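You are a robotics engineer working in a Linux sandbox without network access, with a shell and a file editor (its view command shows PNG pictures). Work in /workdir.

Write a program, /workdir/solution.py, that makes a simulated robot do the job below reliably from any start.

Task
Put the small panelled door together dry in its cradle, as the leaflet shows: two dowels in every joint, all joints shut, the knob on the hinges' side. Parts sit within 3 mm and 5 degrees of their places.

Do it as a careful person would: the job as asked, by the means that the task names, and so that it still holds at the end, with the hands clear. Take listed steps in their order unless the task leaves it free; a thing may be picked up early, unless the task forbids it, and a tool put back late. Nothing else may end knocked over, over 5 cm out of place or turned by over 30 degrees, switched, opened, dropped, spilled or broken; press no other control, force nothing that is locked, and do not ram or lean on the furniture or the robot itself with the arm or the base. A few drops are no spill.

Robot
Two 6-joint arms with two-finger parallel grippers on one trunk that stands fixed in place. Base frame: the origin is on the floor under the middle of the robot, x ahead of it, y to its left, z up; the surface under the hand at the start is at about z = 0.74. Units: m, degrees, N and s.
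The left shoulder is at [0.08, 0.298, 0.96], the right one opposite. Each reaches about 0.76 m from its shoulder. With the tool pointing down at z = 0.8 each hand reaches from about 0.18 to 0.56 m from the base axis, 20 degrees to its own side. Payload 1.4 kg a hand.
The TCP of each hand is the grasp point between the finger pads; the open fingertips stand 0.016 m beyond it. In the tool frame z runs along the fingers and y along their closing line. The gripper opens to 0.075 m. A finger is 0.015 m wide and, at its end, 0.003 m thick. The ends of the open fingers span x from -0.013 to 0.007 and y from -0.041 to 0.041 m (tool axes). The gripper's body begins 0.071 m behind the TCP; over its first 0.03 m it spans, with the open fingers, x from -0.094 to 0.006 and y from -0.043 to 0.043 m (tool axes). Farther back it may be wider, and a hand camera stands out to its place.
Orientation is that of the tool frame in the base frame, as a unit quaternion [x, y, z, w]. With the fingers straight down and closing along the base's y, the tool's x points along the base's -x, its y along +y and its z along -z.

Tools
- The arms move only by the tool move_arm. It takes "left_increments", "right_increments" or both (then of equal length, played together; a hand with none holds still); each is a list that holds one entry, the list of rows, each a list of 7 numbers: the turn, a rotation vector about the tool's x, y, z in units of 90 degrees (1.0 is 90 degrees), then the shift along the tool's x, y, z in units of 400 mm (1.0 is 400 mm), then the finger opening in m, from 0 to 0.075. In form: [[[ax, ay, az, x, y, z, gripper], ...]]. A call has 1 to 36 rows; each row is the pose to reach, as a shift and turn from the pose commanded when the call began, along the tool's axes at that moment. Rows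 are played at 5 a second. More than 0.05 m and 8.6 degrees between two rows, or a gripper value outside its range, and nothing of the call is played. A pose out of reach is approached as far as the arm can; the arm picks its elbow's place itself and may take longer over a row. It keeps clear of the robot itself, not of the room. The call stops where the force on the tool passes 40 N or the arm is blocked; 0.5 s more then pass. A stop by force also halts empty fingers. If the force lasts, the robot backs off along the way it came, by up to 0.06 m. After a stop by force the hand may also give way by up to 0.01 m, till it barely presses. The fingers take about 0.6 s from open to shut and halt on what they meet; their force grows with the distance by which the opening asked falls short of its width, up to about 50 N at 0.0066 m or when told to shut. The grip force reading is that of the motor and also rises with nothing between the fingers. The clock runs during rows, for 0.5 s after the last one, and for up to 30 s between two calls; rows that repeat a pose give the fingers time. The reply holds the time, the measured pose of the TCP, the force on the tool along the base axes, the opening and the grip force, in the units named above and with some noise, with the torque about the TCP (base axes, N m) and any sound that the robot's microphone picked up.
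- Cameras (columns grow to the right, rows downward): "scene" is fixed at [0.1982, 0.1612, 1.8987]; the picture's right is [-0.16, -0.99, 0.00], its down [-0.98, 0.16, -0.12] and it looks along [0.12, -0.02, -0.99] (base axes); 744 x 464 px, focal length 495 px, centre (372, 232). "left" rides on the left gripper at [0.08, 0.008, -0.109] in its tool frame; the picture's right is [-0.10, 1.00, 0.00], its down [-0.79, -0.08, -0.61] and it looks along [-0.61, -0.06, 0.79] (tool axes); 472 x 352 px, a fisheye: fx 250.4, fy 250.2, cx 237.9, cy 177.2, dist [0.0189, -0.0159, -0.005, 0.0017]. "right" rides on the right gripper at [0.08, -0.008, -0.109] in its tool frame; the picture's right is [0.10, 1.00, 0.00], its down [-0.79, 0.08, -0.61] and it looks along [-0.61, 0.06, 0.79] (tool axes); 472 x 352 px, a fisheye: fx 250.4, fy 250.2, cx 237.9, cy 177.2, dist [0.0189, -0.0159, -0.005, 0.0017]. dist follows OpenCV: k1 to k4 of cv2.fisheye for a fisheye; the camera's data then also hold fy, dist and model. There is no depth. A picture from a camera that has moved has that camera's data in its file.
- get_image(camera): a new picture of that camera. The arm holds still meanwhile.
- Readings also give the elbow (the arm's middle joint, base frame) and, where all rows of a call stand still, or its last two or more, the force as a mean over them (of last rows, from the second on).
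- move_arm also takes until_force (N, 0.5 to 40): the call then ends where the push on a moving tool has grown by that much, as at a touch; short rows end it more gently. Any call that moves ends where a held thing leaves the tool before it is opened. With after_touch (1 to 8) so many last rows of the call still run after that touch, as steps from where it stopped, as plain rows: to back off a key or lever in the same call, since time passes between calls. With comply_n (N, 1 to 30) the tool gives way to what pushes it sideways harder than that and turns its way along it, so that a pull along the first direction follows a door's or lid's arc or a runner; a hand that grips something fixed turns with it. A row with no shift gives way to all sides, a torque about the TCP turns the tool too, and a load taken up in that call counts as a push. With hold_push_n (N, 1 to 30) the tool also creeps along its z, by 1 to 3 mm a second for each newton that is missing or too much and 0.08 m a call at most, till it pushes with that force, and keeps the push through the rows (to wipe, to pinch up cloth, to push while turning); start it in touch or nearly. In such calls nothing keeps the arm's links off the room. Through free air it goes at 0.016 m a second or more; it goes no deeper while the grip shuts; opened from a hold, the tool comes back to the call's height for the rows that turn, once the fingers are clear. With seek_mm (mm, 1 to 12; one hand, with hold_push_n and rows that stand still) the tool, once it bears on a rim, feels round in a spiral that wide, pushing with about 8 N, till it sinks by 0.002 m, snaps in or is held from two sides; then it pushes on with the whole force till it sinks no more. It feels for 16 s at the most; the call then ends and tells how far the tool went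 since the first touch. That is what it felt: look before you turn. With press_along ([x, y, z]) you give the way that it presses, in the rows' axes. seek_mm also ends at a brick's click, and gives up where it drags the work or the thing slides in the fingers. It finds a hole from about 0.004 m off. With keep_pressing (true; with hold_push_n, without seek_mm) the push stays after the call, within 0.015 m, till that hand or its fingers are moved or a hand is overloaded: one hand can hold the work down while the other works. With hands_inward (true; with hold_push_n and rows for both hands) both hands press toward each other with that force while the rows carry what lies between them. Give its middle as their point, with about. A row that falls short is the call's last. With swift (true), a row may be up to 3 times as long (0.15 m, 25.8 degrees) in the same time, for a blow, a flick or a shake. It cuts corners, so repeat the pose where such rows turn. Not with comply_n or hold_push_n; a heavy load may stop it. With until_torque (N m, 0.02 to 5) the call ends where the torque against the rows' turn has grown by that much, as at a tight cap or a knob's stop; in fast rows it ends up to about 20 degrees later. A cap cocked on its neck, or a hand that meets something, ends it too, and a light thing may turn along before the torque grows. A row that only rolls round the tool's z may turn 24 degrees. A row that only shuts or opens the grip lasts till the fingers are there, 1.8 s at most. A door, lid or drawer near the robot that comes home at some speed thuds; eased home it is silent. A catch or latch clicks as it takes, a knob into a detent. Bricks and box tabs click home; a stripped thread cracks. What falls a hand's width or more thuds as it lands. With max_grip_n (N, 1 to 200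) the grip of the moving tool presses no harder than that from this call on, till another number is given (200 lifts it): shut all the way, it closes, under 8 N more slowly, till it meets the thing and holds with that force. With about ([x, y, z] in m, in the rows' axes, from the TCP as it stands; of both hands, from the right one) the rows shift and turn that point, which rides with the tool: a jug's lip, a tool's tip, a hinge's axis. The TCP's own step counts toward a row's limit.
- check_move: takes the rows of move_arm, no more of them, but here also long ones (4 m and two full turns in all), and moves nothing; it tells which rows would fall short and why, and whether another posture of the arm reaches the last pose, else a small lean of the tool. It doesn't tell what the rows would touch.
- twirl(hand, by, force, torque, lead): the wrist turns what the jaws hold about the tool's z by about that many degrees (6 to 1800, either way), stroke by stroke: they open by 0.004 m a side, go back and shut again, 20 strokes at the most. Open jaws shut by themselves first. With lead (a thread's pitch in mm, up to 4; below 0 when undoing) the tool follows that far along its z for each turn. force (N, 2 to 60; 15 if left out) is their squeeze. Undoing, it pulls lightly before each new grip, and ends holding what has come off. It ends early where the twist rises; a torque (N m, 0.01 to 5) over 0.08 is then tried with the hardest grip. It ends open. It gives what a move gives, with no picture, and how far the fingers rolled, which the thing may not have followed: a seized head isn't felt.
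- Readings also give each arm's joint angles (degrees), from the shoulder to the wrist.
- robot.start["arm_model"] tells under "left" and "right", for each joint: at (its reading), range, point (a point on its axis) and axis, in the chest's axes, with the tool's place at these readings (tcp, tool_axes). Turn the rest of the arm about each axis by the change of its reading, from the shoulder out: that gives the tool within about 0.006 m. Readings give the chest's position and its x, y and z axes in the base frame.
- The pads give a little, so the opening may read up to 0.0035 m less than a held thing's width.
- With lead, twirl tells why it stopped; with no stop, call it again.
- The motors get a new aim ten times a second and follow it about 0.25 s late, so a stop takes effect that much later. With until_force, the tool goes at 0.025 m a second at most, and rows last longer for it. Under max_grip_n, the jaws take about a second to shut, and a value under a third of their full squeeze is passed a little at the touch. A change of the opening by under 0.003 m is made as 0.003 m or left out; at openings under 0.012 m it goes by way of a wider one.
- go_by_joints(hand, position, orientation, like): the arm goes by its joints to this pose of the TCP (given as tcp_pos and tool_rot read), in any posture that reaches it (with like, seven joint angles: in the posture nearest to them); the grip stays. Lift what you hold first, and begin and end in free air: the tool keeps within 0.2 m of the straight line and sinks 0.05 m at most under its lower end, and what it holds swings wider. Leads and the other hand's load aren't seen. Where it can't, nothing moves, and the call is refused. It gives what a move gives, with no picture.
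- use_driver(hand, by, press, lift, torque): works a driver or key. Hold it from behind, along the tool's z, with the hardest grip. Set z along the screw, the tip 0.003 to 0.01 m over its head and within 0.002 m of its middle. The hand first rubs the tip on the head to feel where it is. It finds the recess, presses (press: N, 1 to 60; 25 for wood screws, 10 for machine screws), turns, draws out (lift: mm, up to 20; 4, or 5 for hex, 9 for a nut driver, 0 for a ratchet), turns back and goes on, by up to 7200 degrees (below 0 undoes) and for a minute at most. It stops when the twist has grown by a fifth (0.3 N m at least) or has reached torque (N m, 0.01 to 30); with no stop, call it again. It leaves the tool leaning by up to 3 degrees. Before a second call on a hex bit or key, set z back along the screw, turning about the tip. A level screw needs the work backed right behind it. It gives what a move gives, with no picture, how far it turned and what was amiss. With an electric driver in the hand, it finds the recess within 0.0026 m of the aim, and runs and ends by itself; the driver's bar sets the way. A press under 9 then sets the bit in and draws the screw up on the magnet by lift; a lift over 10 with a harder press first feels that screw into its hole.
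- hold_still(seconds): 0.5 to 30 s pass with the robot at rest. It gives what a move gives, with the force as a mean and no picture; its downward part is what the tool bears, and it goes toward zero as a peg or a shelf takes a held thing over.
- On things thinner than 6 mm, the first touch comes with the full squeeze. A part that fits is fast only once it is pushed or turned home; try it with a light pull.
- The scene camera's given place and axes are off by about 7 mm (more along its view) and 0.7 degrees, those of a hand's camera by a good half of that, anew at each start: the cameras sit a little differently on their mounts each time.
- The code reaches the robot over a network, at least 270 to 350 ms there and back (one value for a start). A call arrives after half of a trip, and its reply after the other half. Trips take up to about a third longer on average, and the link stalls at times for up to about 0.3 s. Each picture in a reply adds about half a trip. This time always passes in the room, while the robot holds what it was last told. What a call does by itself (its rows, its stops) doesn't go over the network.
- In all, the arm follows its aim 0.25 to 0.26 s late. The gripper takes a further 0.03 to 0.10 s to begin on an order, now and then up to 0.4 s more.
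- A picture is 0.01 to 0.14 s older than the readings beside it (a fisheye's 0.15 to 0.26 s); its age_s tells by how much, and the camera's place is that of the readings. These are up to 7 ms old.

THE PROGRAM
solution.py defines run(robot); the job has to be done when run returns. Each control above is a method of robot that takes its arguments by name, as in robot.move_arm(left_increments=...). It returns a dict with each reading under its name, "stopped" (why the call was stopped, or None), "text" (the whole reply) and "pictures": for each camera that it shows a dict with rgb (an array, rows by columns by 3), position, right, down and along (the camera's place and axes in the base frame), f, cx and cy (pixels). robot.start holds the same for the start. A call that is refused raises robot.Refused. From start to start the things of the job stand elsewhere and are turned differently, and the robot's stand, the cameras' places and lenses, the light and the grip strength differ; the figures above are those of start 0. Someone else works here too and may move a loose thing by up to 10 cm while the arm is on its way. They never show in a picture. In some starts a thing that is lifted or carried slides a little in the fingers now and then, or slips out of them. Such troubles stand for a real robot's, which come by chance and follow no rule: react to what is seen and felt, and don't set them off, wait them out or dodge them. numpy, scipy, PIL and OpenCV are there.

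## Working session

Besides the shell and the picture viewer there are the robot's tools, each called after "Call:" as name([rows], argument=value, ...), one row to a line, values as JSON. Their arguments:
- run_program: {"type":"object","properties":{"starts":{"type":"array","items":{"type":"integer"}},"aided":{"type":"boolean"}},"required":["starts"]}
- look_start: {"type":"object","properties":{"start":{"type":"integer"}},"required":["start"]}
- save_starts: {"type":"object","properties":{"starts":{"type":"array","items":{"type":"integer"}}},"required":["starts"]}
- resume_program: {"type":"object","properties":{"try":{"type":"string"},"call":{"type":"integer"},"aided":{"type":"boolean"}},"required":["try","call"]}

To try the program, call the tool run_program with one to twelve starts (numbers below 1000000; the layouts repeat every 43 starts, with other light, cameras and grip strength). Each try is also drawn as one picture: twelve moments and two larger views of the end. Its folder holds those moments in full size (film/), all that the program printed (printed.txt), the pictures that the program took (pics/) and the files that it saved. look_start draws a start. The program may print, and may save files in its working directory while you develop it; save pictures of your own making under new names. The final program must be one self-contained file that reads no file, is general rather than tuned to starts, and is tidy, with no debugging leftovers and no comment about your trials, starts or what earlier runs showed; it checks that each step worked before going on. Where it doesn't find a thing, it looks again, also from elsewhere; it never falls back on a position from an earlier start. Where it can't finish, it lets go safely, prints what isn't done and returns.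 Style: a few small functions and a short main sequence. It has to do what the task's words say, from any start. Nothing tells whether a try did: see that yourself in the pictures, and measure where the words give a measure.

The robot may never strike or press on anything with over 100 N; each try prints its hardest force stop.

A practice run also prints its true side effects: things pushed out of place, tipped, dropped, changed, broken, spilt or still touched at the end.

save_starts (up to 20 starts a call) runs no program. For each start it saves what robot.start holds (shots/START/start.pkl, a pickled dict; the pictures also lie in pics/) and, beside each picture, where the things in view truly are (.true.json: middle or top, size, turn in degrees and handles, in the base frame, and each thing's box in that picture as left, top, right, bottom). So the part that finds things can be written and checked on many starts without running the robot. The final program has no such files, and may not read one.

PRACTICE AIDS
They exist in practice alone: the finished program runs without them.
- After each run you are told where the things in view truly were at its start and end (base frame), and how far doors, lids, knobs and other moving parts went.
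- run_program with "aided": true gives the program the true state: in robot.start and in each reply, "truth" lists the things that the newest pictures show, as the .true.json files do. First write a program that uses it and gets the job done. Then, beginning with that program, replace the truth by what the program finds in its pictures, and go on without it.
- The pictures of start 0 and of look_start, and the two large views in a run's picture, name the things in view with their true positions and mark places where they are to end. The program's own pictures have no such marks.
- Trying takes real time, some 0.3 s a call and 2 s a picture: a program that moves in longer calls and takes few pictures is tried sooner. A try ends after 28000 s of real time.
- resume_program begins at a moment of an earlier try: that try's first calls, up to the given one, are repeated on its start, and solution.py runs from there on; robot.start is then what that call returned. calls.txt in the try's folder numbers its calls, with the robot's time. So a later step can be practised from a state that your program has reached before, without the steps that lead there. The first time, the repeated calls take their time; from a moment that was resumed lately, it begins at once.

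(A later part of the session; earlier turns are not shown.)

Call:
run_program(starts=[1,2,5,7,8,12,16,18,23,26,31,42], aided=true)

```text
start 1: the program did not end by itself; ended at 465 s after 235 calls; force stops 0; side effects: none; picture: runs/036_start1/film.png
truly, at the start (base frame, m): knob stile middle [0.345, -0.091, 0.762], turned -59.0 degrees; end rail middle [0.571, 0.354, 0.795], turned -21.0 degrees; twin-grooved rail middle [0.639, 0.44, 0.795], turned 112.0 degrees; end rail middle [0.315, 0.213, 0.795], turned -52.0 degrees; plywood door panel middle [0.387, 0.538, 0.806], turned -59.0 degrees; plywood door panel middle [0.449, 0.436, 0.806], turned -59.0 degrees; fluted dowel middle [0.587, -0.282, 0.76], turned 8.0 degrees; fluted dowel middle [0.34, 0.102, 0.76], turned -18.0 degrees; fluted dowel middle [0.594, -0.236, 0.76], turned 105.0 degrees; fluted dowel middle [0.579, -0.003, 0.76], turned -122.0 degrees; fluted dowel middle [0.529, -0.288, 0.76], turned -94.0 degrees; fluted dowel middle [0.628, 0.058, 0.76], turned -45.0 degrees; fluted dowel middle [0.617, -0.128, 0.76], turned -68.0 degrees; fluted dowel middle [0.552, -0.368, 0.76], turned -64.0 degrees; fluted dowel middle [0.616, 0.152, 0.76], turned 38.0 degrees; fluted dowel middle [0.566, 0.042, 0.76], turned -24.0 degrees
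truly, at the end (base frame, m): knob stile middle [0.345, -0.091, 0.762], turned -59.0 degrees; end rail middle [0.571, 0.354, 0.795], turned -21.0 degrees; twin-grooved rail middle [0.639, 0.44, 0.795], turned 112.0 degrees; end rail middle [0.315, 0.213, 0.795], turned -52.0 degrees; plywood door panel middle [0.387, 0.538, 0.806], turned -59.0 degrees; plywood door panel middle [0.449, 0.436, 0.806], turned -59.0 degrees; fluted dowel middle [0.34, 0.102, 0.76], turned -18.0 degrees; fluted dowel middle [0.594, -0.236, 0.76], turned 105.0 degrees; fluted dowel middle [0.579, -0.003, 0.76], turned -122.0 degrees; fluted dowel middle [0.529, -0.288, 0.76], turned -94.0 degrees; fluted dowel middle [0.495, 0.056, 0.784], turned -46.0 degrees; fluted dowel middle [0.617, -0.128, 0.76], turned -68.0 degrees; fluted dowel middle [0.552, -0.368, 0.76], turned -64.0 degrees; fluted dowel middle [0.616, 0.152, 0.76], turned 38.0 degrees; fluted dowel middle [0.495, 0.284, 0.785], turned 0.0 degrees; fluted dowel middle [0.434, -0.3, 0.76], turned -95.0 degrees
Trouble: the left arm was stopped: stopped in row 16 (left hand): the arm was blocked; the commanded pose is now the measured one.

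start 2: the program ran to its end; ended at 2054 s after 983 calls; force stops 0; side effects: none; picture: runs/036_start2/film.png
truly, at the start (base frame, m): knob stile middle [0.216, -0.142, 0.762], turned -93.0 degrees; end rail middle [0.256, 0.207, 0.795], turned -155.0 degrees; twin-grooved rail middle [0.283, 0.057, 0.795], turned 121.0 degrees; end rail middle [0.519, 0.136, 0.795], turned 163.0 degrees; plywood door panel middle [0.302, 0.429, 0.806], turned -108.0 degrees; plywood door panel middle [0.266, 0.314, 0.806], turned -108.0 degrees; fluted dowel middle [0.478, 0.178, 0.76], turned 18.0 degrees; fluted dowel middle [0.327, -0.021, 0.76], turned -51.0 degrees; fluted dowel middle [0.339, -0.188, 0.76], turned 43.0 degrees; fluted dowel middle [0.276, -0.263, 0.76], turned 142.0 degrees; fluted dowel middle [0.417, -0.478, 0.76], turned 8.0 degrees; fluted dowel middle [0.521, -0.23, 0.76], turned -11.0 degrees; fluted dowel middle [0.542, -0.266, 0.76], turned 31.0 degrees; fluted dowel middle [0.474, -0.11, 0.76], turned -75.0 degrees; fluted dowel middle [0.366, -0.327, 0.76], turned 165.0 degrees; fluted dowel middle [0.568, -0.188, 0.76], turned -107.0 degrees
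truly, at the end (base frame, m): knob stile middle [0.384, 0.069, 0.917], turned -90.0 degrees; end rail middle [0.395, 0.195, 0.84], turned -90.0 degrees; twin-grooved rail middle [0.395, 0.07, 0.84], turned 90.0 degrees; end rail middle [0.395, -0.055, 0.84], turned 90.0 degrees; plywood door panel middle [0.395, 0.007, 0.839], turned 90.0 degrees; plywood door panel middle [0.395, 0.132, 0.839], turned 90.0 degrees; slotted block middle [0.28, 0.373, 0.754], turned -106.0 degrees; wide top board middle [0.217, -0.827, 0.764], turned -90.0 degrees; dowel holder middle [0.415, -0.255, 0.751], turned -90.0 degrees
Trouble: the right arm was stopped: stopped in row 16 (right hand): the arm was blocked; the commanded pose is now the measured one.
Trouble: the right arm was stopped: stopped in row 16 (right hand): the arm was blocked; the commanded pose is now the measured one.
missing 0 surveys 3

start 5: the program ran to its end; ended at 1768 s after 935 calls; force stops 0; side effects: none; picture: runs/036_start5/film.png
truly, at the start (base frame, m): knob stile middle [0.302, 0.092, 0.762], turned 99.0 degrees; end rail middle [0.271, 0.335, 0.795], turned -100.0 degrees; twin-grooved rail middle [0.561, 0.52, 0.795], turned -115.0 degrees; end rail middle [0.272, 0.418, 0.795], turned -81.0 degrees; plywood door panel middle [0.34, 0.509, 0.806], turned -85.0 degrees; plywood door panel middle [0.35, 0.389, 0.806], turned -85.0 degrees; fluted dowel middle [0.599, -0.112, 0.76], turned -93.0 degrees; fluted dowel middle [0.601, 0.116, 0.76], turned -130.0 degrees; fluted dowel middle [0.45, 0.114, 0.76], turned -143.0 degrees; fluted dowel middle [0.636, -0.149, 0.76], turned 115.0 degrees; fluted dowel middle [0.552, -0.305, 0.76], turned 101.0 degrees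; fluted dowel middle [0.327, -0.186, 0.76], turned -40.0 degrees; fluted dowel middle [0.442, 0.169, 0.76], turned 108.0 degrees; fluted dowel middle [0.403, 0.204, 0.76], turned -12.0 degrees; fluted dowel middle [0.392, -0.215, 0.76], turned -153.0 degrees; fluted dowel middle [0.402, 0.042, 0.76], turned 49.0 degrees
truly, at the end (base frame, m): knob stile middle [0.302, 0.092, 0.762], turned 99.0 degrees; end rail middle [0.495, 0.045, 0.84], turned 91.0 degrees; twin-grooved rail middle [0.494, 0.169, 0.84], turned -90.0 degrees; end rail middle [0.494, 0.294, 0.84], turned -90.0 degrees; plywood door panel middle [0.495, 0.232, 0.839], turned 90.0 degrees; plywood door panel middle [0.495, 0.107, 0.839], turned 90.0 degrees; fluted dowel middle [0.495, 0.034, 0.894], turned -76.0 degrees; fluted dowel middle [0.636, -0.149, 0.76], turned 115.0 degrees; fluted dowel middle [0.365, 0.01, 0.76], turned -164.0 degrees; fluted dowel middle [0.494, 0.305, 0.896], turned 29.0 degrees; fluted dowel middle [0.494, 0.159, 0.894], turned -146.0 degrees; fluted dowel middle [0.494, 0.056, 0.894], turned 145.0 degrees; slotted block middle [0.344, 0.449, 0.754], turned -85.0 degrees; wide top board middle [0.317, -0.727, 0.764], turned -90.0 degrees
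Trouble: the right arm was stopped: stopped in row 16 (right hand): the arm was blocked (hand on something outside); the commanded pose is now the measured one.
Trouble: the left arm was stopped: stopped in row 16 (left hand): the arm was blocked (hand on something outside); the commanded pose is now the measured one.
Trouble: the right arm was stopped: stopped in row 17 (right hand): the arm was blocked; the commanded pose is now the measured one.
missing 3 surveys 3

start 7: the program ran to its end; ended at 1089 s after 527 calls; force stops 0; side effects: none; picture: runs/036_start7/film.png
truly, at the start (base frame, m): knob stile middle [0.334, -0.167, 0.762], turned -91.0 degrees; end rail middle [0.643, 0.354, 0.795], turned 65.0 degrees; twin-grooved rail middle [0.38, 0.109, 0.795], turned 15.0 degrees; end rail middle [0.644, 0.122, 0.795], turned 70.0 degrees; plywood door panel middle [0.411, 0.443, 0.806], turned -56.0 degrees; plywood door panel middle [0.477, 0.343, 0.806], turned -56.0 degrees; fluted dowel middle [0.386, 0.046, 0.76], turned 65.0 degrees; fluted dowel middle [0.463, -0.433, 0.76], turned -107.0 degrees; fluted dowel middle [0.288, -0.017, 0.76], turned 96.0 degrees; fluted dowel middle [0.437, -0.241, 0.76], turned -14.0 degrees; fluted dowel middle [0.385, 0.015, 0.76], turned 135.0 degrees; fluted dowel middle [0.563, -0.397, 0.76], turned -30.0 degrees; fluted dowel middle [0.591, 0.056, 0.76], turned 93.0 degrees; fluted dowel middle [0.432, -0.211, 0.76], turned 61.0 degrees; fluted dowel middle [0.436, -0.275, 0.76], turned -85.0 degrees; fluted dowel middle [0.626, -0.037, 0.76], turned 24.0 degrees
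truly, at the end (base frame, m): knob stile middle [0.334, -0.167, 0.762], turned -91.0 degrees; end rail middle [0.643, 0.354, 0.795], turned 65.0 degrees; twin-grooved rail middle [0.38, 0.109, 0.795], turned 15.0 degrees; end rail middle [0.494, -0.055, 0.84], turned 90.0 degrees; plywood door panel middle [0.411, 0.443, 0.806], turned -56.0 degrees; plywood door panel middle [0.477, 0.343, 0.806], turned -56.0 degrees; fluted dowel middle [0.494, 0.206, 0.784], turned 107.0 degrees; fluted dowel middle [0.463, -0.433, 0.76], turned -107.0 degrees; fluted dowel middle [0.495, 0.081, 0.784], turned 131.0 degrees; fluted dowel middle [0.437, -0.241, 0.76], turned -14.0 degrees; fluted dowel middle [0.494, -0.066, 0.784], turned 103.0 degrees; fluted dowel middle [0.563, -0.397, 0.76], turned -30.0 degrees; fluted dowel middle [0.495, 0.184, 0.786], turned 99.0 degrees; fluted dowel middle [0.432, -0.211, 0.76], turned 61.0 degrees; fluted dowel middle [0.494, -0.044, 0.784], turned -77.0 degrees; fluted dowel middle [0.626, -0.037, 0.76], turned 24.0 degrees
Trouble: the left arm was stopped: stopped in row 16 (left hand): the arm was blocked (hand on something outside); the commanded pose is now the measured one.
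Trouble: the right arm was stopped: stopped in row 16 (right hand): the arm was blocked (hand on something outside); the commanded pose is now the measured one.
Trouble: the left arm was stopped: stopped in row 16 (left hand): the arm was blocked; the commanded pose is now the measured one.
missing 11 surveys 3

start 8: the program ran to its end; ended at 1902 s after 969 calls; force stops 0; side effects: none; picture: runs/036_start8/film.png
truly, at the start (base frame, m): knob stile middle [0.249, 0.037, 0.762], turned -99.0 degrees; end rail middle [0.521, 0.266, 0.795], turned 69.0 degrees; twin-grooved rail middle [0.568, 0.125, 0.795], turned -6.0 degrees; end rail middle [0.602, 0.481, 0.795], turned 48.0 degrees; plywood door panel middle [0.275, 0.498, 0.806], turned -101.0 degrees; plywood door panel middle [0.252, 0.38, 0.806], turned -101.0 degrees; fluted dowel middle [0.53, -0.303, 0.76], turned -149.0 degrees; fluted dowel middle [0.364, 0.001, 0.766], turned -163.0 degrees; fluted dowel middle [0.327, -0.122, 0.76], turned -36.0 degrees; fluted dowel middle [0.472, 0.178, 0.76], turned -47.0 degrees; fluted dowel middle [0.548, 0.01, 0.76], turned 41.0 degrees; fluted dowel middle [0.358, -0.063, 0.76], turned 85.0 degrees; fluted dowel middle [0.499, 0.134, 0.76], turned 76.0 degrees; fluted dowel middle [0.539, -0.339, 0.76], turned -43.0 degrees; fluted dowel middle [0.487, -0.177, 0.76], turned -45.0 degrees; fluted dowel middle [0.36, -0.122, 0.76], turned 5.0 degrees
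truly, at the end (base frame, m): knob stile middle [0.384, 0.117, 0.928], turned -90.0 degrees; end rail middle [0.395, -0.006, 0.84], turned 89.0 degrees; twin-grooved rail middle [0.395, 0.119, 0.84], turned -90.0 degrees; end rail middle [0.395, 0.244, 0.84], turned -89.0 degrees; plywood door panel middle [0.395, 0.056, 0.839], turned 90.0 degrees; plywood door panel middle [0.395, 0.182, 0.839], turned 90.0 degrees; fluted dowel middle [0.394, 0.255, 0.895], turned 106.0 degrees; fluted dowel middle [0.395, 0.233, 0.894], turned 75.0 degrees; slotted block middle [0.263, 0.439, 0.754], turned -101.0 degrees; wide top board middle [0.217, -0.777, 0.764], turned -90.0 degrees; shelf board middle [0.335, -0.8, 0.763], turned -90.0 degrees
missing 0 surveys 1

start 12: the program ran to its end; ended at 1184 s after 597 calls; force stops 0; side effects: none; picture: runs/036_start12/film.png
truly, at the start (base frame, m): knob stile middle [0.365, 0.096, 0.762], turned 92.0 degrees; end rail middle [0.427, 0.482, 0.795], turned -124.0 degrees; twin-grooved rail middle [0.461, 0.654, 0.795], turned 180.0 degrees; end rail middle [0.621, 0.572, 0.795], turned 179.0 degrees; plywood door panel middle [0.332, 0.452, 0.806], turned -120.0 degrees; plywood door panel middle [0.272, 0.348, 0.806], turned -120.0 degrees; fluted dowel middle [0.554, -0.011, 0.76], turned -11.0 degrees; fluted dowel middle [0.604, -0.152, 0.76], turned 119.0 degrees; fluted dowel middle [0.594, -0.034, 0.76], turned -23.0 degrees; fluted dowel middle [0.303, -0.311, 0.76], turned 51.0 degrees; fluted dowel middle [0.575, 0.108, 0.76], turned -32.0 degrees; fluted dowel middle [0.534, -0.151, 0.76], turned -70.0 degrees; fluted dowel middle [0.479, 0.211, 0.766], turned 101.0 degrees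; fluted dowel middle [0.291, -0.121, 0.76], turned 4.0 degrees; fluted dowel middle [0.327, -0.265, 0.76], turned -167.0 degrees; fluted dowel middle [0.337, -0.182, 0.76], turned -66.0 degrees
truly, at the end (base frame, m): knob stile middle [0.365, 0.096, 0.762], turned 92.0 degrees; end rail middle [0.444, 0.245, 0.84], turned -90.0 degrees; twin-grooved rail middle [0.461, 0.654, 0.795], turned 180.0 degrees; end rail middle [0.444, -0.004, 0.84], turned 90.0 degrees; plywood door panel middle [0.332, 0.452, 0.806], turned -120.0 degrees; plywood door panel middle [0.272, 0.348, 0.806], turned -120.0 degrees; fluted dowel middle [0.604, -0.152, 0.76], turned 119.0 degrees; fluted dowel middle [0.594, -0.034, 0.76], turned -23.0 degrees; fluted dowel middle [0.534, -0.151, 0.76], turned -70.0 degrees; fluted dowel middle [0.445, 0.11, 0.784], turned 75.0 degrees; fluted dowel middle [0.445, 0.132, 0.784], turned 74.0 degrees; fluted dowel middle [0.327, -0.265, 0.76], turned -167.0 degrees; fluted dowel middle [0.389, -0.099, 0.76], turned -83.0 degrees; fluted dowel middle [0.56, -0.198, 0.76], turned 103.0 degrees; slotted block middle [0.302, 0.4, 0.754], turned -120.0 degrees; wide top board middle [0.267, -0.777, 0.764], turned -90.0 degrees
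Trouble: a rail is missing.
Trouble: a rail is missing.
Trouble: a rail is missing.
missing 10 surveys 3

start 16: the program ran to its end; ended at 1876 s after 886 calls; force stops 0; side effects: none; picture: runs/036_start16/film.png
truly, at the start (base frame, m): knob stile middle [0.328, 0.001, 0.762], turned -89.0 degrees; end rail middle [0.525, 0.418, 0.795], turned -176.0 degrees; twin-grooved rail middle [0.411, 0.207, 0.795], turned 102.0 degrees; end rail middle [0.507, 0.556, 0.795], turned -135.0 degrees; plywood door panel middle [0.406, 0.496, 0.806], turned -112.0 degrees; plywood door panel middle [0.362, 0.384, 0.806], turned -112.0 degrees; fluted dowel middle [0.601, -0.129, 0.76], turned -83.0 degrees; fluted dowel middle [0.375, 0.059, 0.76], turned 141.0 degrees; fluted dowel middle [0.403, -0.106, 0.76], turned -159.0 degrees; fluted dowel middle [0.439, 0.146, 0.748], turned -87.0 degrees; fluted dowel middle [0.6, -0.295, 0.76], turned -23.0 degrees; fluted dowel middle [0.619, -0.237, 0.76], turned 46.0 degrees; fluted dowel middle [0.321, -0.197, 0.76], turned 74.0 degrees; fluted dowel middle [0.587, -0.244, 0.76], turned 97.0 degrees; fluted dowel middle [0.568, 0.078, 0.76], turned 167.0 degrees; fluted dowel middle [0.548, 0.124, 0.76], turned 143.0 degrees
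truly, at the end (base frame, m): knob stile middle [0.328, 0.001, 0.762], turned -89.0 degrees; end rail middle [0.495, 0.044, 0.84], turned 89.0 degrees; twin-grooved rail middle [0.495, 0.172, 0.84], turned 91.0 degrees; end rail middle [0.495, 0.295, 0.84], turned -89.0 degrees; plywood door panel middle [0.386, -0.004, 0.769], turned 91.0 degrees; plywood door panel middle [0.495, 0.108, 0.839], turned 90.0 degrees; fluted dowel middle [0.601, -0.129, 0.76], turned -83.0 degrees; fluted dowel middle [0.439, 0.146, 0.748], turned -87.0 degrees; fluted dowel middle [0.6, -0.295, 0.76], turned -23.0 degrees; fluted dowel middle [0.619, -0.237, 0.76], turned 46.0 degrees; fluted dowel middle [0.587, -0.244, 0.76], turned 97.0 degrees; fluted dowel middle [0.605, -0.017, 0.76], turned 151.0 degrees; slotted block middle [0.383, 0.44, 0.754], turned -111.0 degrees; wide top board middle [0.317, -0.727, 0.764], turned -90.0 degrees; narrow top board middle [0.317, -0.831, 0.764], turned -90.0 degrees
Trouble: the left arm was stopped: stopped in row 16 (left hand): the arm was blocked (hand on something outside); the commanded pose is now the measured one.
Trouble: the panel does not go in.
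Trouble: a panel is missing.
missing 8 surveys 3

start 18: the program ran to its end; ended at 2034 s after 950 calls; force stops 0; side effects: none; picture: runs/036_start18/film.png
truly, at the start (base frame, m): knob stile middle [0.28, -0.121, 0.762], turned -87.0 degrees; end rail middle [0.334, 0.194, 0.795], turned -150.0 degrees; twin-grooved rail middle [0.548, 0.543, 0.795], turned -101.0 degrees; end rail middle [0.341, 0.523, 0.795], turned 24.0 degrees; plywood door panel middle [0.375, 0.42, 0.806], turned -90.0 degrees; plywood door panel middle [0.375, 0.3, 0.806], turned -90.0 degrees; fluted dowel middle [0.434, -0.235, 0.76], turned -132.0 degrees; fluted dowel middle [0.409, -0.009, 0.76], turned -56.0 degrees; fluted dowel middle [0.441, -0.281, 0.76], turned 37.0 degrees; fluted dowel middle [0.681, 0.027, 0.76], turned -115.0 degrees; fluted dowel middle [0.555, -0.009, 0.745], turned 89.0 degrees; fluted dowel middle [0.388, -0.331, 0.76], turned -21.0 degrees; fluted dowel middle [0.557, -0.343, 0.76], turned 26.0 degrees; fluted dowel middle [0.343, -0.048, 0.76], turned -133.0 degrees; fluted dowel middle [0.335, 0.091, 0.76], turned -171.0 degrees; fluted dowel middle [0.59, -0.434, 0.76], turned 108.0 degrees
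truly, at the end (base frame, m): knob stile middle [0.28, -0.121, 0.762], turned -87.0 degrees; end rail middle [0.495, 0.199, 0.841], turned -89.0 degrees; twin-grooved rail middle [0.496, 0.067, 0.84], turned -92.0 degrees; end rail middle [0.495, -0.057, 0.84], turned 90.0 degrees; plywood door panel middle [0.497, 0.134, 0.857], turned 91.0 degrees; plywood door panel middle [0.495, 0.005, 0.84], turned 90.0 degrees; fluted dowel middle [0.434, -0.235, 0.76], turned -132.0 degrees; fluted dowel middle [0.441, -0.281, 0.76], turned 37.0 degrees; fluted dowel middle [0.681, 0.027, 0.76], turned -115.0 degrees; fluted dowel middle [0.369, -0.163, 0.745], turned -180.0 degrees; fluted dowel middle [0.557, -0.343, 0.76], turned 26.0 degrees; fluted dowel middle [0.481, -0.375, 0.76], turned 47.0 degrees; slotted block middle [0.375, 0.36, 0.754], turned -90.0 degrees; wide top board middle [0.317, -0.827, 0.764], turned -90.0 degrees
Trouble: the right arm was stopped: stopped in row 16 (right hand): the arm was blocked (hand on something outside); the commanded pose is now the measured one.
Trouble: things round the panel are not where they were.
Trouble: the panel does not go home.
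missing 7 surveys 4

start 23: the program ran to its end; ended at 673 s after 290 calls; force stops 0; side effects: none; picture: runs/036_start23/film.png
truly, at the start (base frame, m): knob stile middle [0.319, -0.141, 0.762], turned -102.0 degrees; end rail middle [0.425, 0.164, 0.795], turned -51.0 degrees; twin-grooved rail middle [0.485, 0.392, 0.795], turned 2.0 degrees; end rail middle [0.526, 0.503, 0.795], turned -170.0 degrees; plywood door panel middle [0.31, 0.426, 0.806], turned -91.0 degrees; plywood door panel middle [0.308, 0.306, 0.806], turned -91.0 degrees; fluted dowel middle [0.581, 0.074, 0.76], turned -164.0 degrees; fluted dowel middle [0.644, 0.163, 0.76], turned 117.0 degrees; fluted dowel middle [0.63, 0.024, 0.76], turned 177.0 degrees; fluted dowel middle [0.676, 0.115, 0.76], turned -61.0 degrees; fluted dowel middle [0.513, -0.079, 0.755], turned 119.0 degrees; fluted dowel middle [0.459, -0.001, 0.766], turned -113.0 degrees; fluted dowel middle [0.421, 0.045, 0.76], turned 53.0 degrees; fluted dowel middle [0.571, 0.189, 0.76], turned -145.0 degrees; fluted dowel middle [0.415, -0.323, 0.76], turned -47.0 degrees; fluted dowel middle [0.423, -0.044, 0.76], turned 76.0 degrees
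truly, at the end (base frame, m): knob stile middle [0.319, -0.141, 0.762], turned -102.0 degrees; end rail middle [0.425, 0.164, 0.795], turned -51.0 degrees; twin-grooved rail middle [0.485, 0.392, 0.795], turned 2.0 degrees; end rail middle [0.526, 0.503, 0.795], turned -170.0 degrees; plywood door panel middle [0.31, 0.426, 0.806], turned -91.0 degrees; plywood door panel middle [0.308, 0.306, 0.806], turned -91.0 degrees; fluted dowel middle [0.581, 0.074, 0.76], turned -164.0 degrees; fluted dowel middle [0.644, 0.163, 0.76], turned 117.0 degrees; fluted dowel middle [0.63, 0.024, 0.76], turned 177.0 degrees; fluted dowel middle [0.676, 0.115, 0.76], turned -61.0 degrees; fluted dowel middle [0.494, -0.016, 0.785], turned -58.0 degrees; fluted dowel middle [0.459, -0.001, 0.766], turned -113.0 degrees; fluted dowel middle [0.421, 0.045, 0.76], turned 53.0 degrees; fluted dowel middle [0.571, 0.189, 0.76], turned -145.0 degrees; fluted dowel middle [0.415, -0.323, 0.76], turned -47.0 degrees; fluted dowel middle [0.423, -0.044, 0.76], turned 76.0 degrees
Trouble: things round the dowel are not where they were.
Trouble: things round the dowel are not where they were.
Trouble: things round the dowel are not where they were.
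missing 17 surveys 3

start 26: the program did not end by itself; ended at 134 s after 75 calls; force stops 0; side effects: none; picture: runs/036_start26/film.png
truly, at the start (base frame, m): knob stile middle [0.384, -0.121, 0.762], turned -87.0 degrees; end rail middle [0.428, 0.216, 0.795], turned 139.0 degrees; twin-grooved rail middle [0.37, 0.144, 0.795], turned 0.0 degrees; end rail middle [0.39, 0.349, 0.795], turned -163.0 degrees; plywood door panel middle [0.493, 0.535, 0.806], turned -99.0 degrees; plywood door panel middle [0.474, 0.417, 0.806], turned -99.0 degrees; fluted dowel middle [0.455, -0.35, 0.76], turned 120.0 degrees; fluted dowel middle [0.469, 0.024, 0.76], turned 48.0 degrees; fluted dowel middle [0.474, -0.195, 0.76], turned 139.0 degrees; fluted dowel middle [0.499, -0.014, 0.76], turned 113.0 degrees; fluted dowel middle [0.584, 0.057, 0.766], turned 147.0 degrees; fluted dowel middle [0.626, -0.02, 0.76], turned 104.0 degrees; fluted dowel middle [0.669, -0.024, 0.76], turned 95.0 degrees; fluted dowel middle [0.511, 0.046, 0.766], turned 170.0 degrees; fluted dowel middle [0.314, -0.15, 0.76], turned 111.0 degrees; fluted dowel middle [0.699, -0.19, 0.76], turned 70.0 degrees
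truly, at the end (base frame, m): knob stile middle [0.384, -0.121, 0.762], turned -87.0 degrees; end rail middle [0.428, 0.216, 0.795], turned 139.0 degrees; twin-grooved rail middle [0.37, 0.144, 0.795], turned 0.0 degrees; end rail middle [0.39, 0.349, 0.795], turned -163.0 degrees; plywood door panel middle [0.493, 0.535, 0.806], turned -99.0 degrees; plywood door panel middle [0.474, 0.417, 0.806], turned -99.0 degrees; fluted dowel middle [0.455, -0.35, 0.76], turned 120.0 degrees; fluted dowel middle [0.469, 0.024, 0.76], turned 48.0 degrees; fluted dowel middle [0.474, -0.195, 0.76], turned 139.0 degrees; fluted dowel middle [0.499, -0.014, 0.76], turned 113.0 degrees; fluted dowel middle [0.584, 0.057, 0.766], turned 147.0 degrees; fluted dowel middle [0.626, -0.02, 0.76], turned 104.0 degrees; fluted dowel middle [0.669, -0.024, 0.76], turned 95.0 degrees; fluted dowel middle [0.511, 0.046, 0.766], turned 170.0 degrees; fluted dowel middle [0.314, -0.15, 0.76], turned 111.0 degrees; fluted dowel middle [0.699, -0.19, 0.76], turned 70.0 degrees

start 31: the program ran to its end; ended at 1953 s after 965 calls; force stops 0; side effects: none; picture: runs/036_start31/film.png
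truly, at the start (base frame, m): knob stile middle [0.254, -0.106, 0.762], turned -84.0 degrees; end rail middle [0.224, 0.329, 0.795], turned -78.0 degrees; twin-grooved rail middle [0.295, 0.179, 0.795], turned -106.0 degrees; end rail middle [0.532, 0.465, 0.795], turned -79.0 degrees; plywood door panel middle [0.354, 0.415, 0.806], turned -104.0 degrees; plywood door panel middle [0.325, 0.299, 0.806], turned -104.0 degrees; fluted dowel middle [0.385, 0.2, 0.745], turned 97.0 degrees; fluted dowel middle [0.342, 0.071, 0.76], turned 127.0 degrees; fluted dowel middle [0.347, 0.033, 0.76], turned 73.0 degrees; fluted dowel middle [0.359, -0.031, 0.76], turned 115.0 degrees; fluted dowel middle [0.248, -0.289, 0.76], turned 104.0 degrees; fluted dowel middle [0.363, -0.131, 0.76], turned -155.0 degrees; fluted dowel middle [0.461, -0.349, 0.76], turned 174.0 degrees; fluted dowel middle [0.407, 0.001, 0.766], turned -37.0 degrees; fluted dowel middle [0.573, 0.0, 0.76], turned -48.0 degrees; fluted dowel middle [0.328, -0.042, 0.76], turned -11.0 degrees
truly, at the end (base frame, m): knob stile middle [0.254, -0.106, 0.762], turned -84.0 degrees; end rail middle [0.444, -0.004, 0.84], turned 89.0 degrees; twin-grooved rail middle [0.444, 0.12, 0.84], turned -90.0 degrees; end rail middle [0.444, 0.245, 0.84], turned -90.0 degrees; plywood door panel middle [0.444, 0.058, 0.839], turned 90.0 degrees; plywood door panel middle [0.444, 0.183, 0.839], turned 90.0 degrees; fluted dowel middle [0.444, 0.131, 0.894], turned 32.0 degrees; fluted dowel middle [0.444, -0.015, 0.894], turned 75.0 degrees; fluted dowel middle [0.444, 0.256, 0.894], turned 134.0 degrees; fluted dowel middle [0.461, -0.349, 0.76], turned 174.0 degrees; fluted dowel middle [0.573, 0.0, 0.76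], turned -48.0 degrees; fluted dowel middle [0.444, 0.007, 0.894], turned 1.0 degrees; slotted block middle [0.339, 0.357, 0.754], turned -104.0 degrees; wide top board middle [0.267, -0.777, 0.764], turned -90.0 degrees
Trouble: things round the dowel are not where they were.
Trouble: things round the dowel are not where they were.
Trouble: the robot refused a move: row 6 steps farther than a row can; nothing moved.
missing 3 surveys 3

start 42: the program did not end by itself; ended at 136 s after 78 calls; force stops 0; side effects: none; picture: runs/036_start42/film.png
truly, at the start (base frame, m): knob stile middle [0.24, -0.093, 0.762], turned -87.0 degrees; end rail middle [0.225, 0.366, 0.795], turned -15.0 degrees; twin-grooved rail middle [0.585, 0.216, 0.795], turned -126.0 degrees; end rail middle [0.5, 0.41, 0.795], turned 77.0 degrees; plywood door panel middle [0.268, 0.273, 0.806], turned -89.0 degrees; plywood door panel middle [0.271, 0.153, 0.806], turned -89.0 degrees; fluted dowel middle [0.427, -0.055, 0.766], turned 117.0 degrees; fluted dowel middle [0.323, -0.007, 0.76], turned 28.0 degrees; fluted dowel middle [0.431, -0.428, 0.76], turned -129.0 degrees; fluted dowel middle [0.514, -0.013, 0.745], turned -83.0 degrees; fluted dowel middle [0.321, -0.05, 0.76], turned 4.0 degrees; fluted dowel middle [0.539, -0.127, 0.76], turned 142.0 degrees; fluted dowel middle [0.304, -0.158, 0.76], turned -85.0 degrees; fluted dowel middle [0.262, -0.378, 0.76], turned -176.0 degrees; fluted dowel middle [0.461, -0.016, 0.745], turned -86.0 degrees; fluted dowel middle [0.522, -0.23, 0.76], turned 139.0 degrees
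truly, at the end (base frame, m): knob stile middle [0.24, -0.093, 0.762], turned -87.0 degrees; end rail middle [0.225, 0.366, 0.795], turned -15.0 degrees; twin-grooved rail middle [0.585, 0.216, 0.795], turned -126.0 degrees; end rail middle [0.5, 0.41, 0.795], turned 77.0 degrees; plywood door panel middle [0.268, 0.273, 0.806], turned -89.0 degrees; plywood door panel middle [0.271, 0.153, 0.806], turned -89.0 degrees; fluted dowel middle [0.427, -0.055, 0.766], turned 117.0 degrees; fluted dowel middle [0.323, -0.007, 0.76], turned 28.0 degrees; fluted dowel middle [0.431, -0.428, 0.76], turned -129.0 degrees; fluted dowel middle [0.514, -0.013, 0.745], turned -83.0 degrees; fluted dowel middle [0.321, -0.05, 0.76], turned 4.0 degrees; fluted dowel middle [0.539, -0.127, 0.76], turned 142.0 degrees; fluted dowel middle [0.304, -0.158, 0.76], turned -85.0 degrees; fluted dowel middle [0.262, -0.378, 0.76], turned -176.0 degrees; fluted dowel middle [0.461, -0.016, 0.745], turned -86.0 degrees; fluted dowel middle [0.522, -0.23, 0.76], turned 139.0 degrees
```

```bash
cd /workdir
for s in 1 26 42; do echo "--- $s"; tail -4 runs/036_start$s/log.txt | cut -c1-200; tail -3 runs/036_start$s/printed.txt; ls -l --time-style=+%H:%M:%S runs/036_start$s | awk '{print $6,$7}' | grep -e log -e solu -e printed| tr '\n' ' '; done; echo; for s in 2 5 8 18; do ls -l --time-style=+%H:%M:%S runs/036_start$s/log.txt | awk '{print $6}'; done; cat v/dry.txt | cut -c1-170
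```

```text
--- 1
  sight [0.6 0.5 0.5 0.1 0.1 0.1] 0.77 65
  sight [0.5 0.5 0.4 0.1 0.1 0.2] 0.6 48
  sight [0.5 0.4 0.5 0.1 0.1 0.2] 0.71 82
right 12 22 [-439.3 -470.2  219.7] [ 0.   0.6 -0.1 -0.8 -0.6 -0.8]
Trouble: the left arm was stopped: stopped in row 16 (left hand): the arm was blocked; the commanded pose is now the measured one.
07:48:21 log.txt 07:45:55 printed.txt 07:38:29 solution.py --- 26
  sight [0.6 0.7 0.6 0.2 0.2 0.2] 0.56 48
  sight [0.7 0.5 0.7 0.2 0.2 0.2] 0.6 48
right 11 10 [-498.2 -418.1  217.8] [-0.   0.2 -0.8 -2.4 -0.5 -0.9]
    leaflet [ 198.8 -358.3   10. ] tilt 0 0.75 0 0.35873272727272726 True
07:41:39 log.txt 07:38:41 printed.txt 07:38:41 solution.py --- 42
  sight [0.5 0.5 0.4 0.1 0.1 0.2] 0.62 48
  sight [0.5 0.4 0.4 0.1 0.1 0.2] 0.61 54
right 12 12 [-333.5 -317.2  219.2] [-0.   0.9 -0.3  0.3  0.5  4.5]
    leaflet [ 220.5 -274.2   10. ] tilt 0 0.63 0 0.42867304625199354 True
07:41:54 log.txt 07:38:31 printed.txt 07:38:31 solution.py 
08:33:20
08:27:30
08:44:01
08:21:51
16 0.51  0.15 L3 L7 L4 R3 L4 R5 | L1 L2 L5 | L7(p+32d40) L7(p+24d45) | L11 R6 R9 R13 | L6(p+30d20) 18s
17 0.41  0.07 R3 L4 L3 R17 !!the right hand has no free way[[-228.0, -349.0, 20.0], [-83.0, -343.0, 20.0], [-82.0, -183.0, 20.0], [140.0, -69.0, 20.0], [-120.0, -452.0, 2
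18 0.50  0.07 R13 L3 L3 L3 R3 L10 | L1 L2 L7 | L9(p+32d40) L5(p+24d45) | R3 R4 R5 R5 | L6(p+30d20) 40s
19 0.38  0.02 R3 L4 L3 R3 L3 R3 | L2 R3 ~eL1 R1 | L3(p+8d15) L3(p+24d15) | R4 R3 R3 R3 | L8(p+30d20) 71s
22 0.49  0.19 L6 L5 L3 L3 L3 L3 | L4 L3 L4 | L6(p+24d45) L6(p+24d45) | L3 R5 R7 R9 | L5(p+15d20) 124s
23 0.50  0.11 L4 L5 L5 L3 L3 R3 | L1 L2 L3 | L8(p+32d40) L6(p+24d45) | R3 L7 L6 R18 | L6(p+30d20) 80s
25 0.45  0.09 R7 L3 L3 L3 R3 R3 | L4 L1 L7 | L3(p+16d15) L3(p+24d15) | R3 L3 R4 L5 | L6(p+30d20) 15s
27 0.49  0.16 L5 L3 L4 L5 R4 L3 | L4 L1 L4 | L6(p+24d45) L6(p+24d45) | L4 R5 R6 L7 | L5(p+15d20) 18s
28 0.50  0.18 L5 L7 L5 L3 L3 L3 | L4 L2 L4 | L6(p+24d45) L6(p+24d45) | R5 L6 R8 R10 | L6(p+15d20) 19s
30 0.39  0.17 L4 L3 L3 L3 R3 L3 | L1 L1 L2 | L2(p+8d15) L3(p+8d15) | R3 L4 R3 R5 | L5(p-0d20) 32s
31 0.45  0.13 L5 R4 L3 L4 R3 L3 | L1 L1 L4 | L4(p+16d15) L3(p+24d15) | L3 R3 L14 R5 | L5(p-0d20) 30s
33 0.45  0.07 R4 L3 R5 L3 L3 R3 | L5 L1 L5 | L4(p+24d15) L4(p+24d30) | R3 R3 R5 R5 | L5(p+15d20) 26s
39 0.45  0.02 L3 R4 L3 L5 R4 R4 | L1 L3 L5 | L8(p+32d40) L4(p+24d15) | R3 R3 R4 L5 | L8(p-0d20) 44s
40 0.49 -0.02 R6 R3 R3 L3 L3 R4 | R5 L2 L5 | R5(p+32d40) L6(p+32d40) | R3 R4 R5 R5 | R7(p+30d20) 20s
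41 0.41  0.02 R3 L9 L3 R3 R3 L3 | R1 L7 !!no rail is within reach[[-227.0, 100.0, 55.0]][np.float64(0.0)] | L4(p+16d15) L4(p+24d15) | R3 R4 R3 R4 | L5(p+30d20) 63s
42 0.40  0.01 R7 L12 R3 R3 R4 R3 | L2 L2 L2 | L3(p+16d15) R3(p+16d15) | R3 L3 R3 R15 | L5(p+15d20) 155s
```

```bash
cd /workdir && wc -l src/*.py exp/*.py && cat build.sh L
```

```text
   369 src/a_geom.py
   192 src/b_see.py
   281 src/c_hand.py
    30 src/d_survey.py
   223 src/e_find.py
   274 src/f_plan.py
   363 src/g_work.py
     8 exp/all.py
    16 exp/collect.py
    81 exp/dev.py
    12 exp/e1.py
    20 exp/e2.py
    28 exp/e3.py
    15 exp/e4.py
    22 exp/e5.py
    20 exp/e6.py
    23 exp/e7.py
    19 exp/e8.py
    29 exp/e9.py
     7 exp/f1.py
    15 exp/f2.py
  2047 total
#!/bin/sh
cd /workdir; cat src/[a-w]_*.py exp/dev.py exp/$1.py > solution.py; python -m py_compile solution.py
#!/bin/sh
grep -v -e "^    ~" -e '^    [a-z]' -e '^  sight' -e '^  File' -e '~~' -e '^^^^' /workdir/runs/$1*/log.txt | cut -c1-150
```

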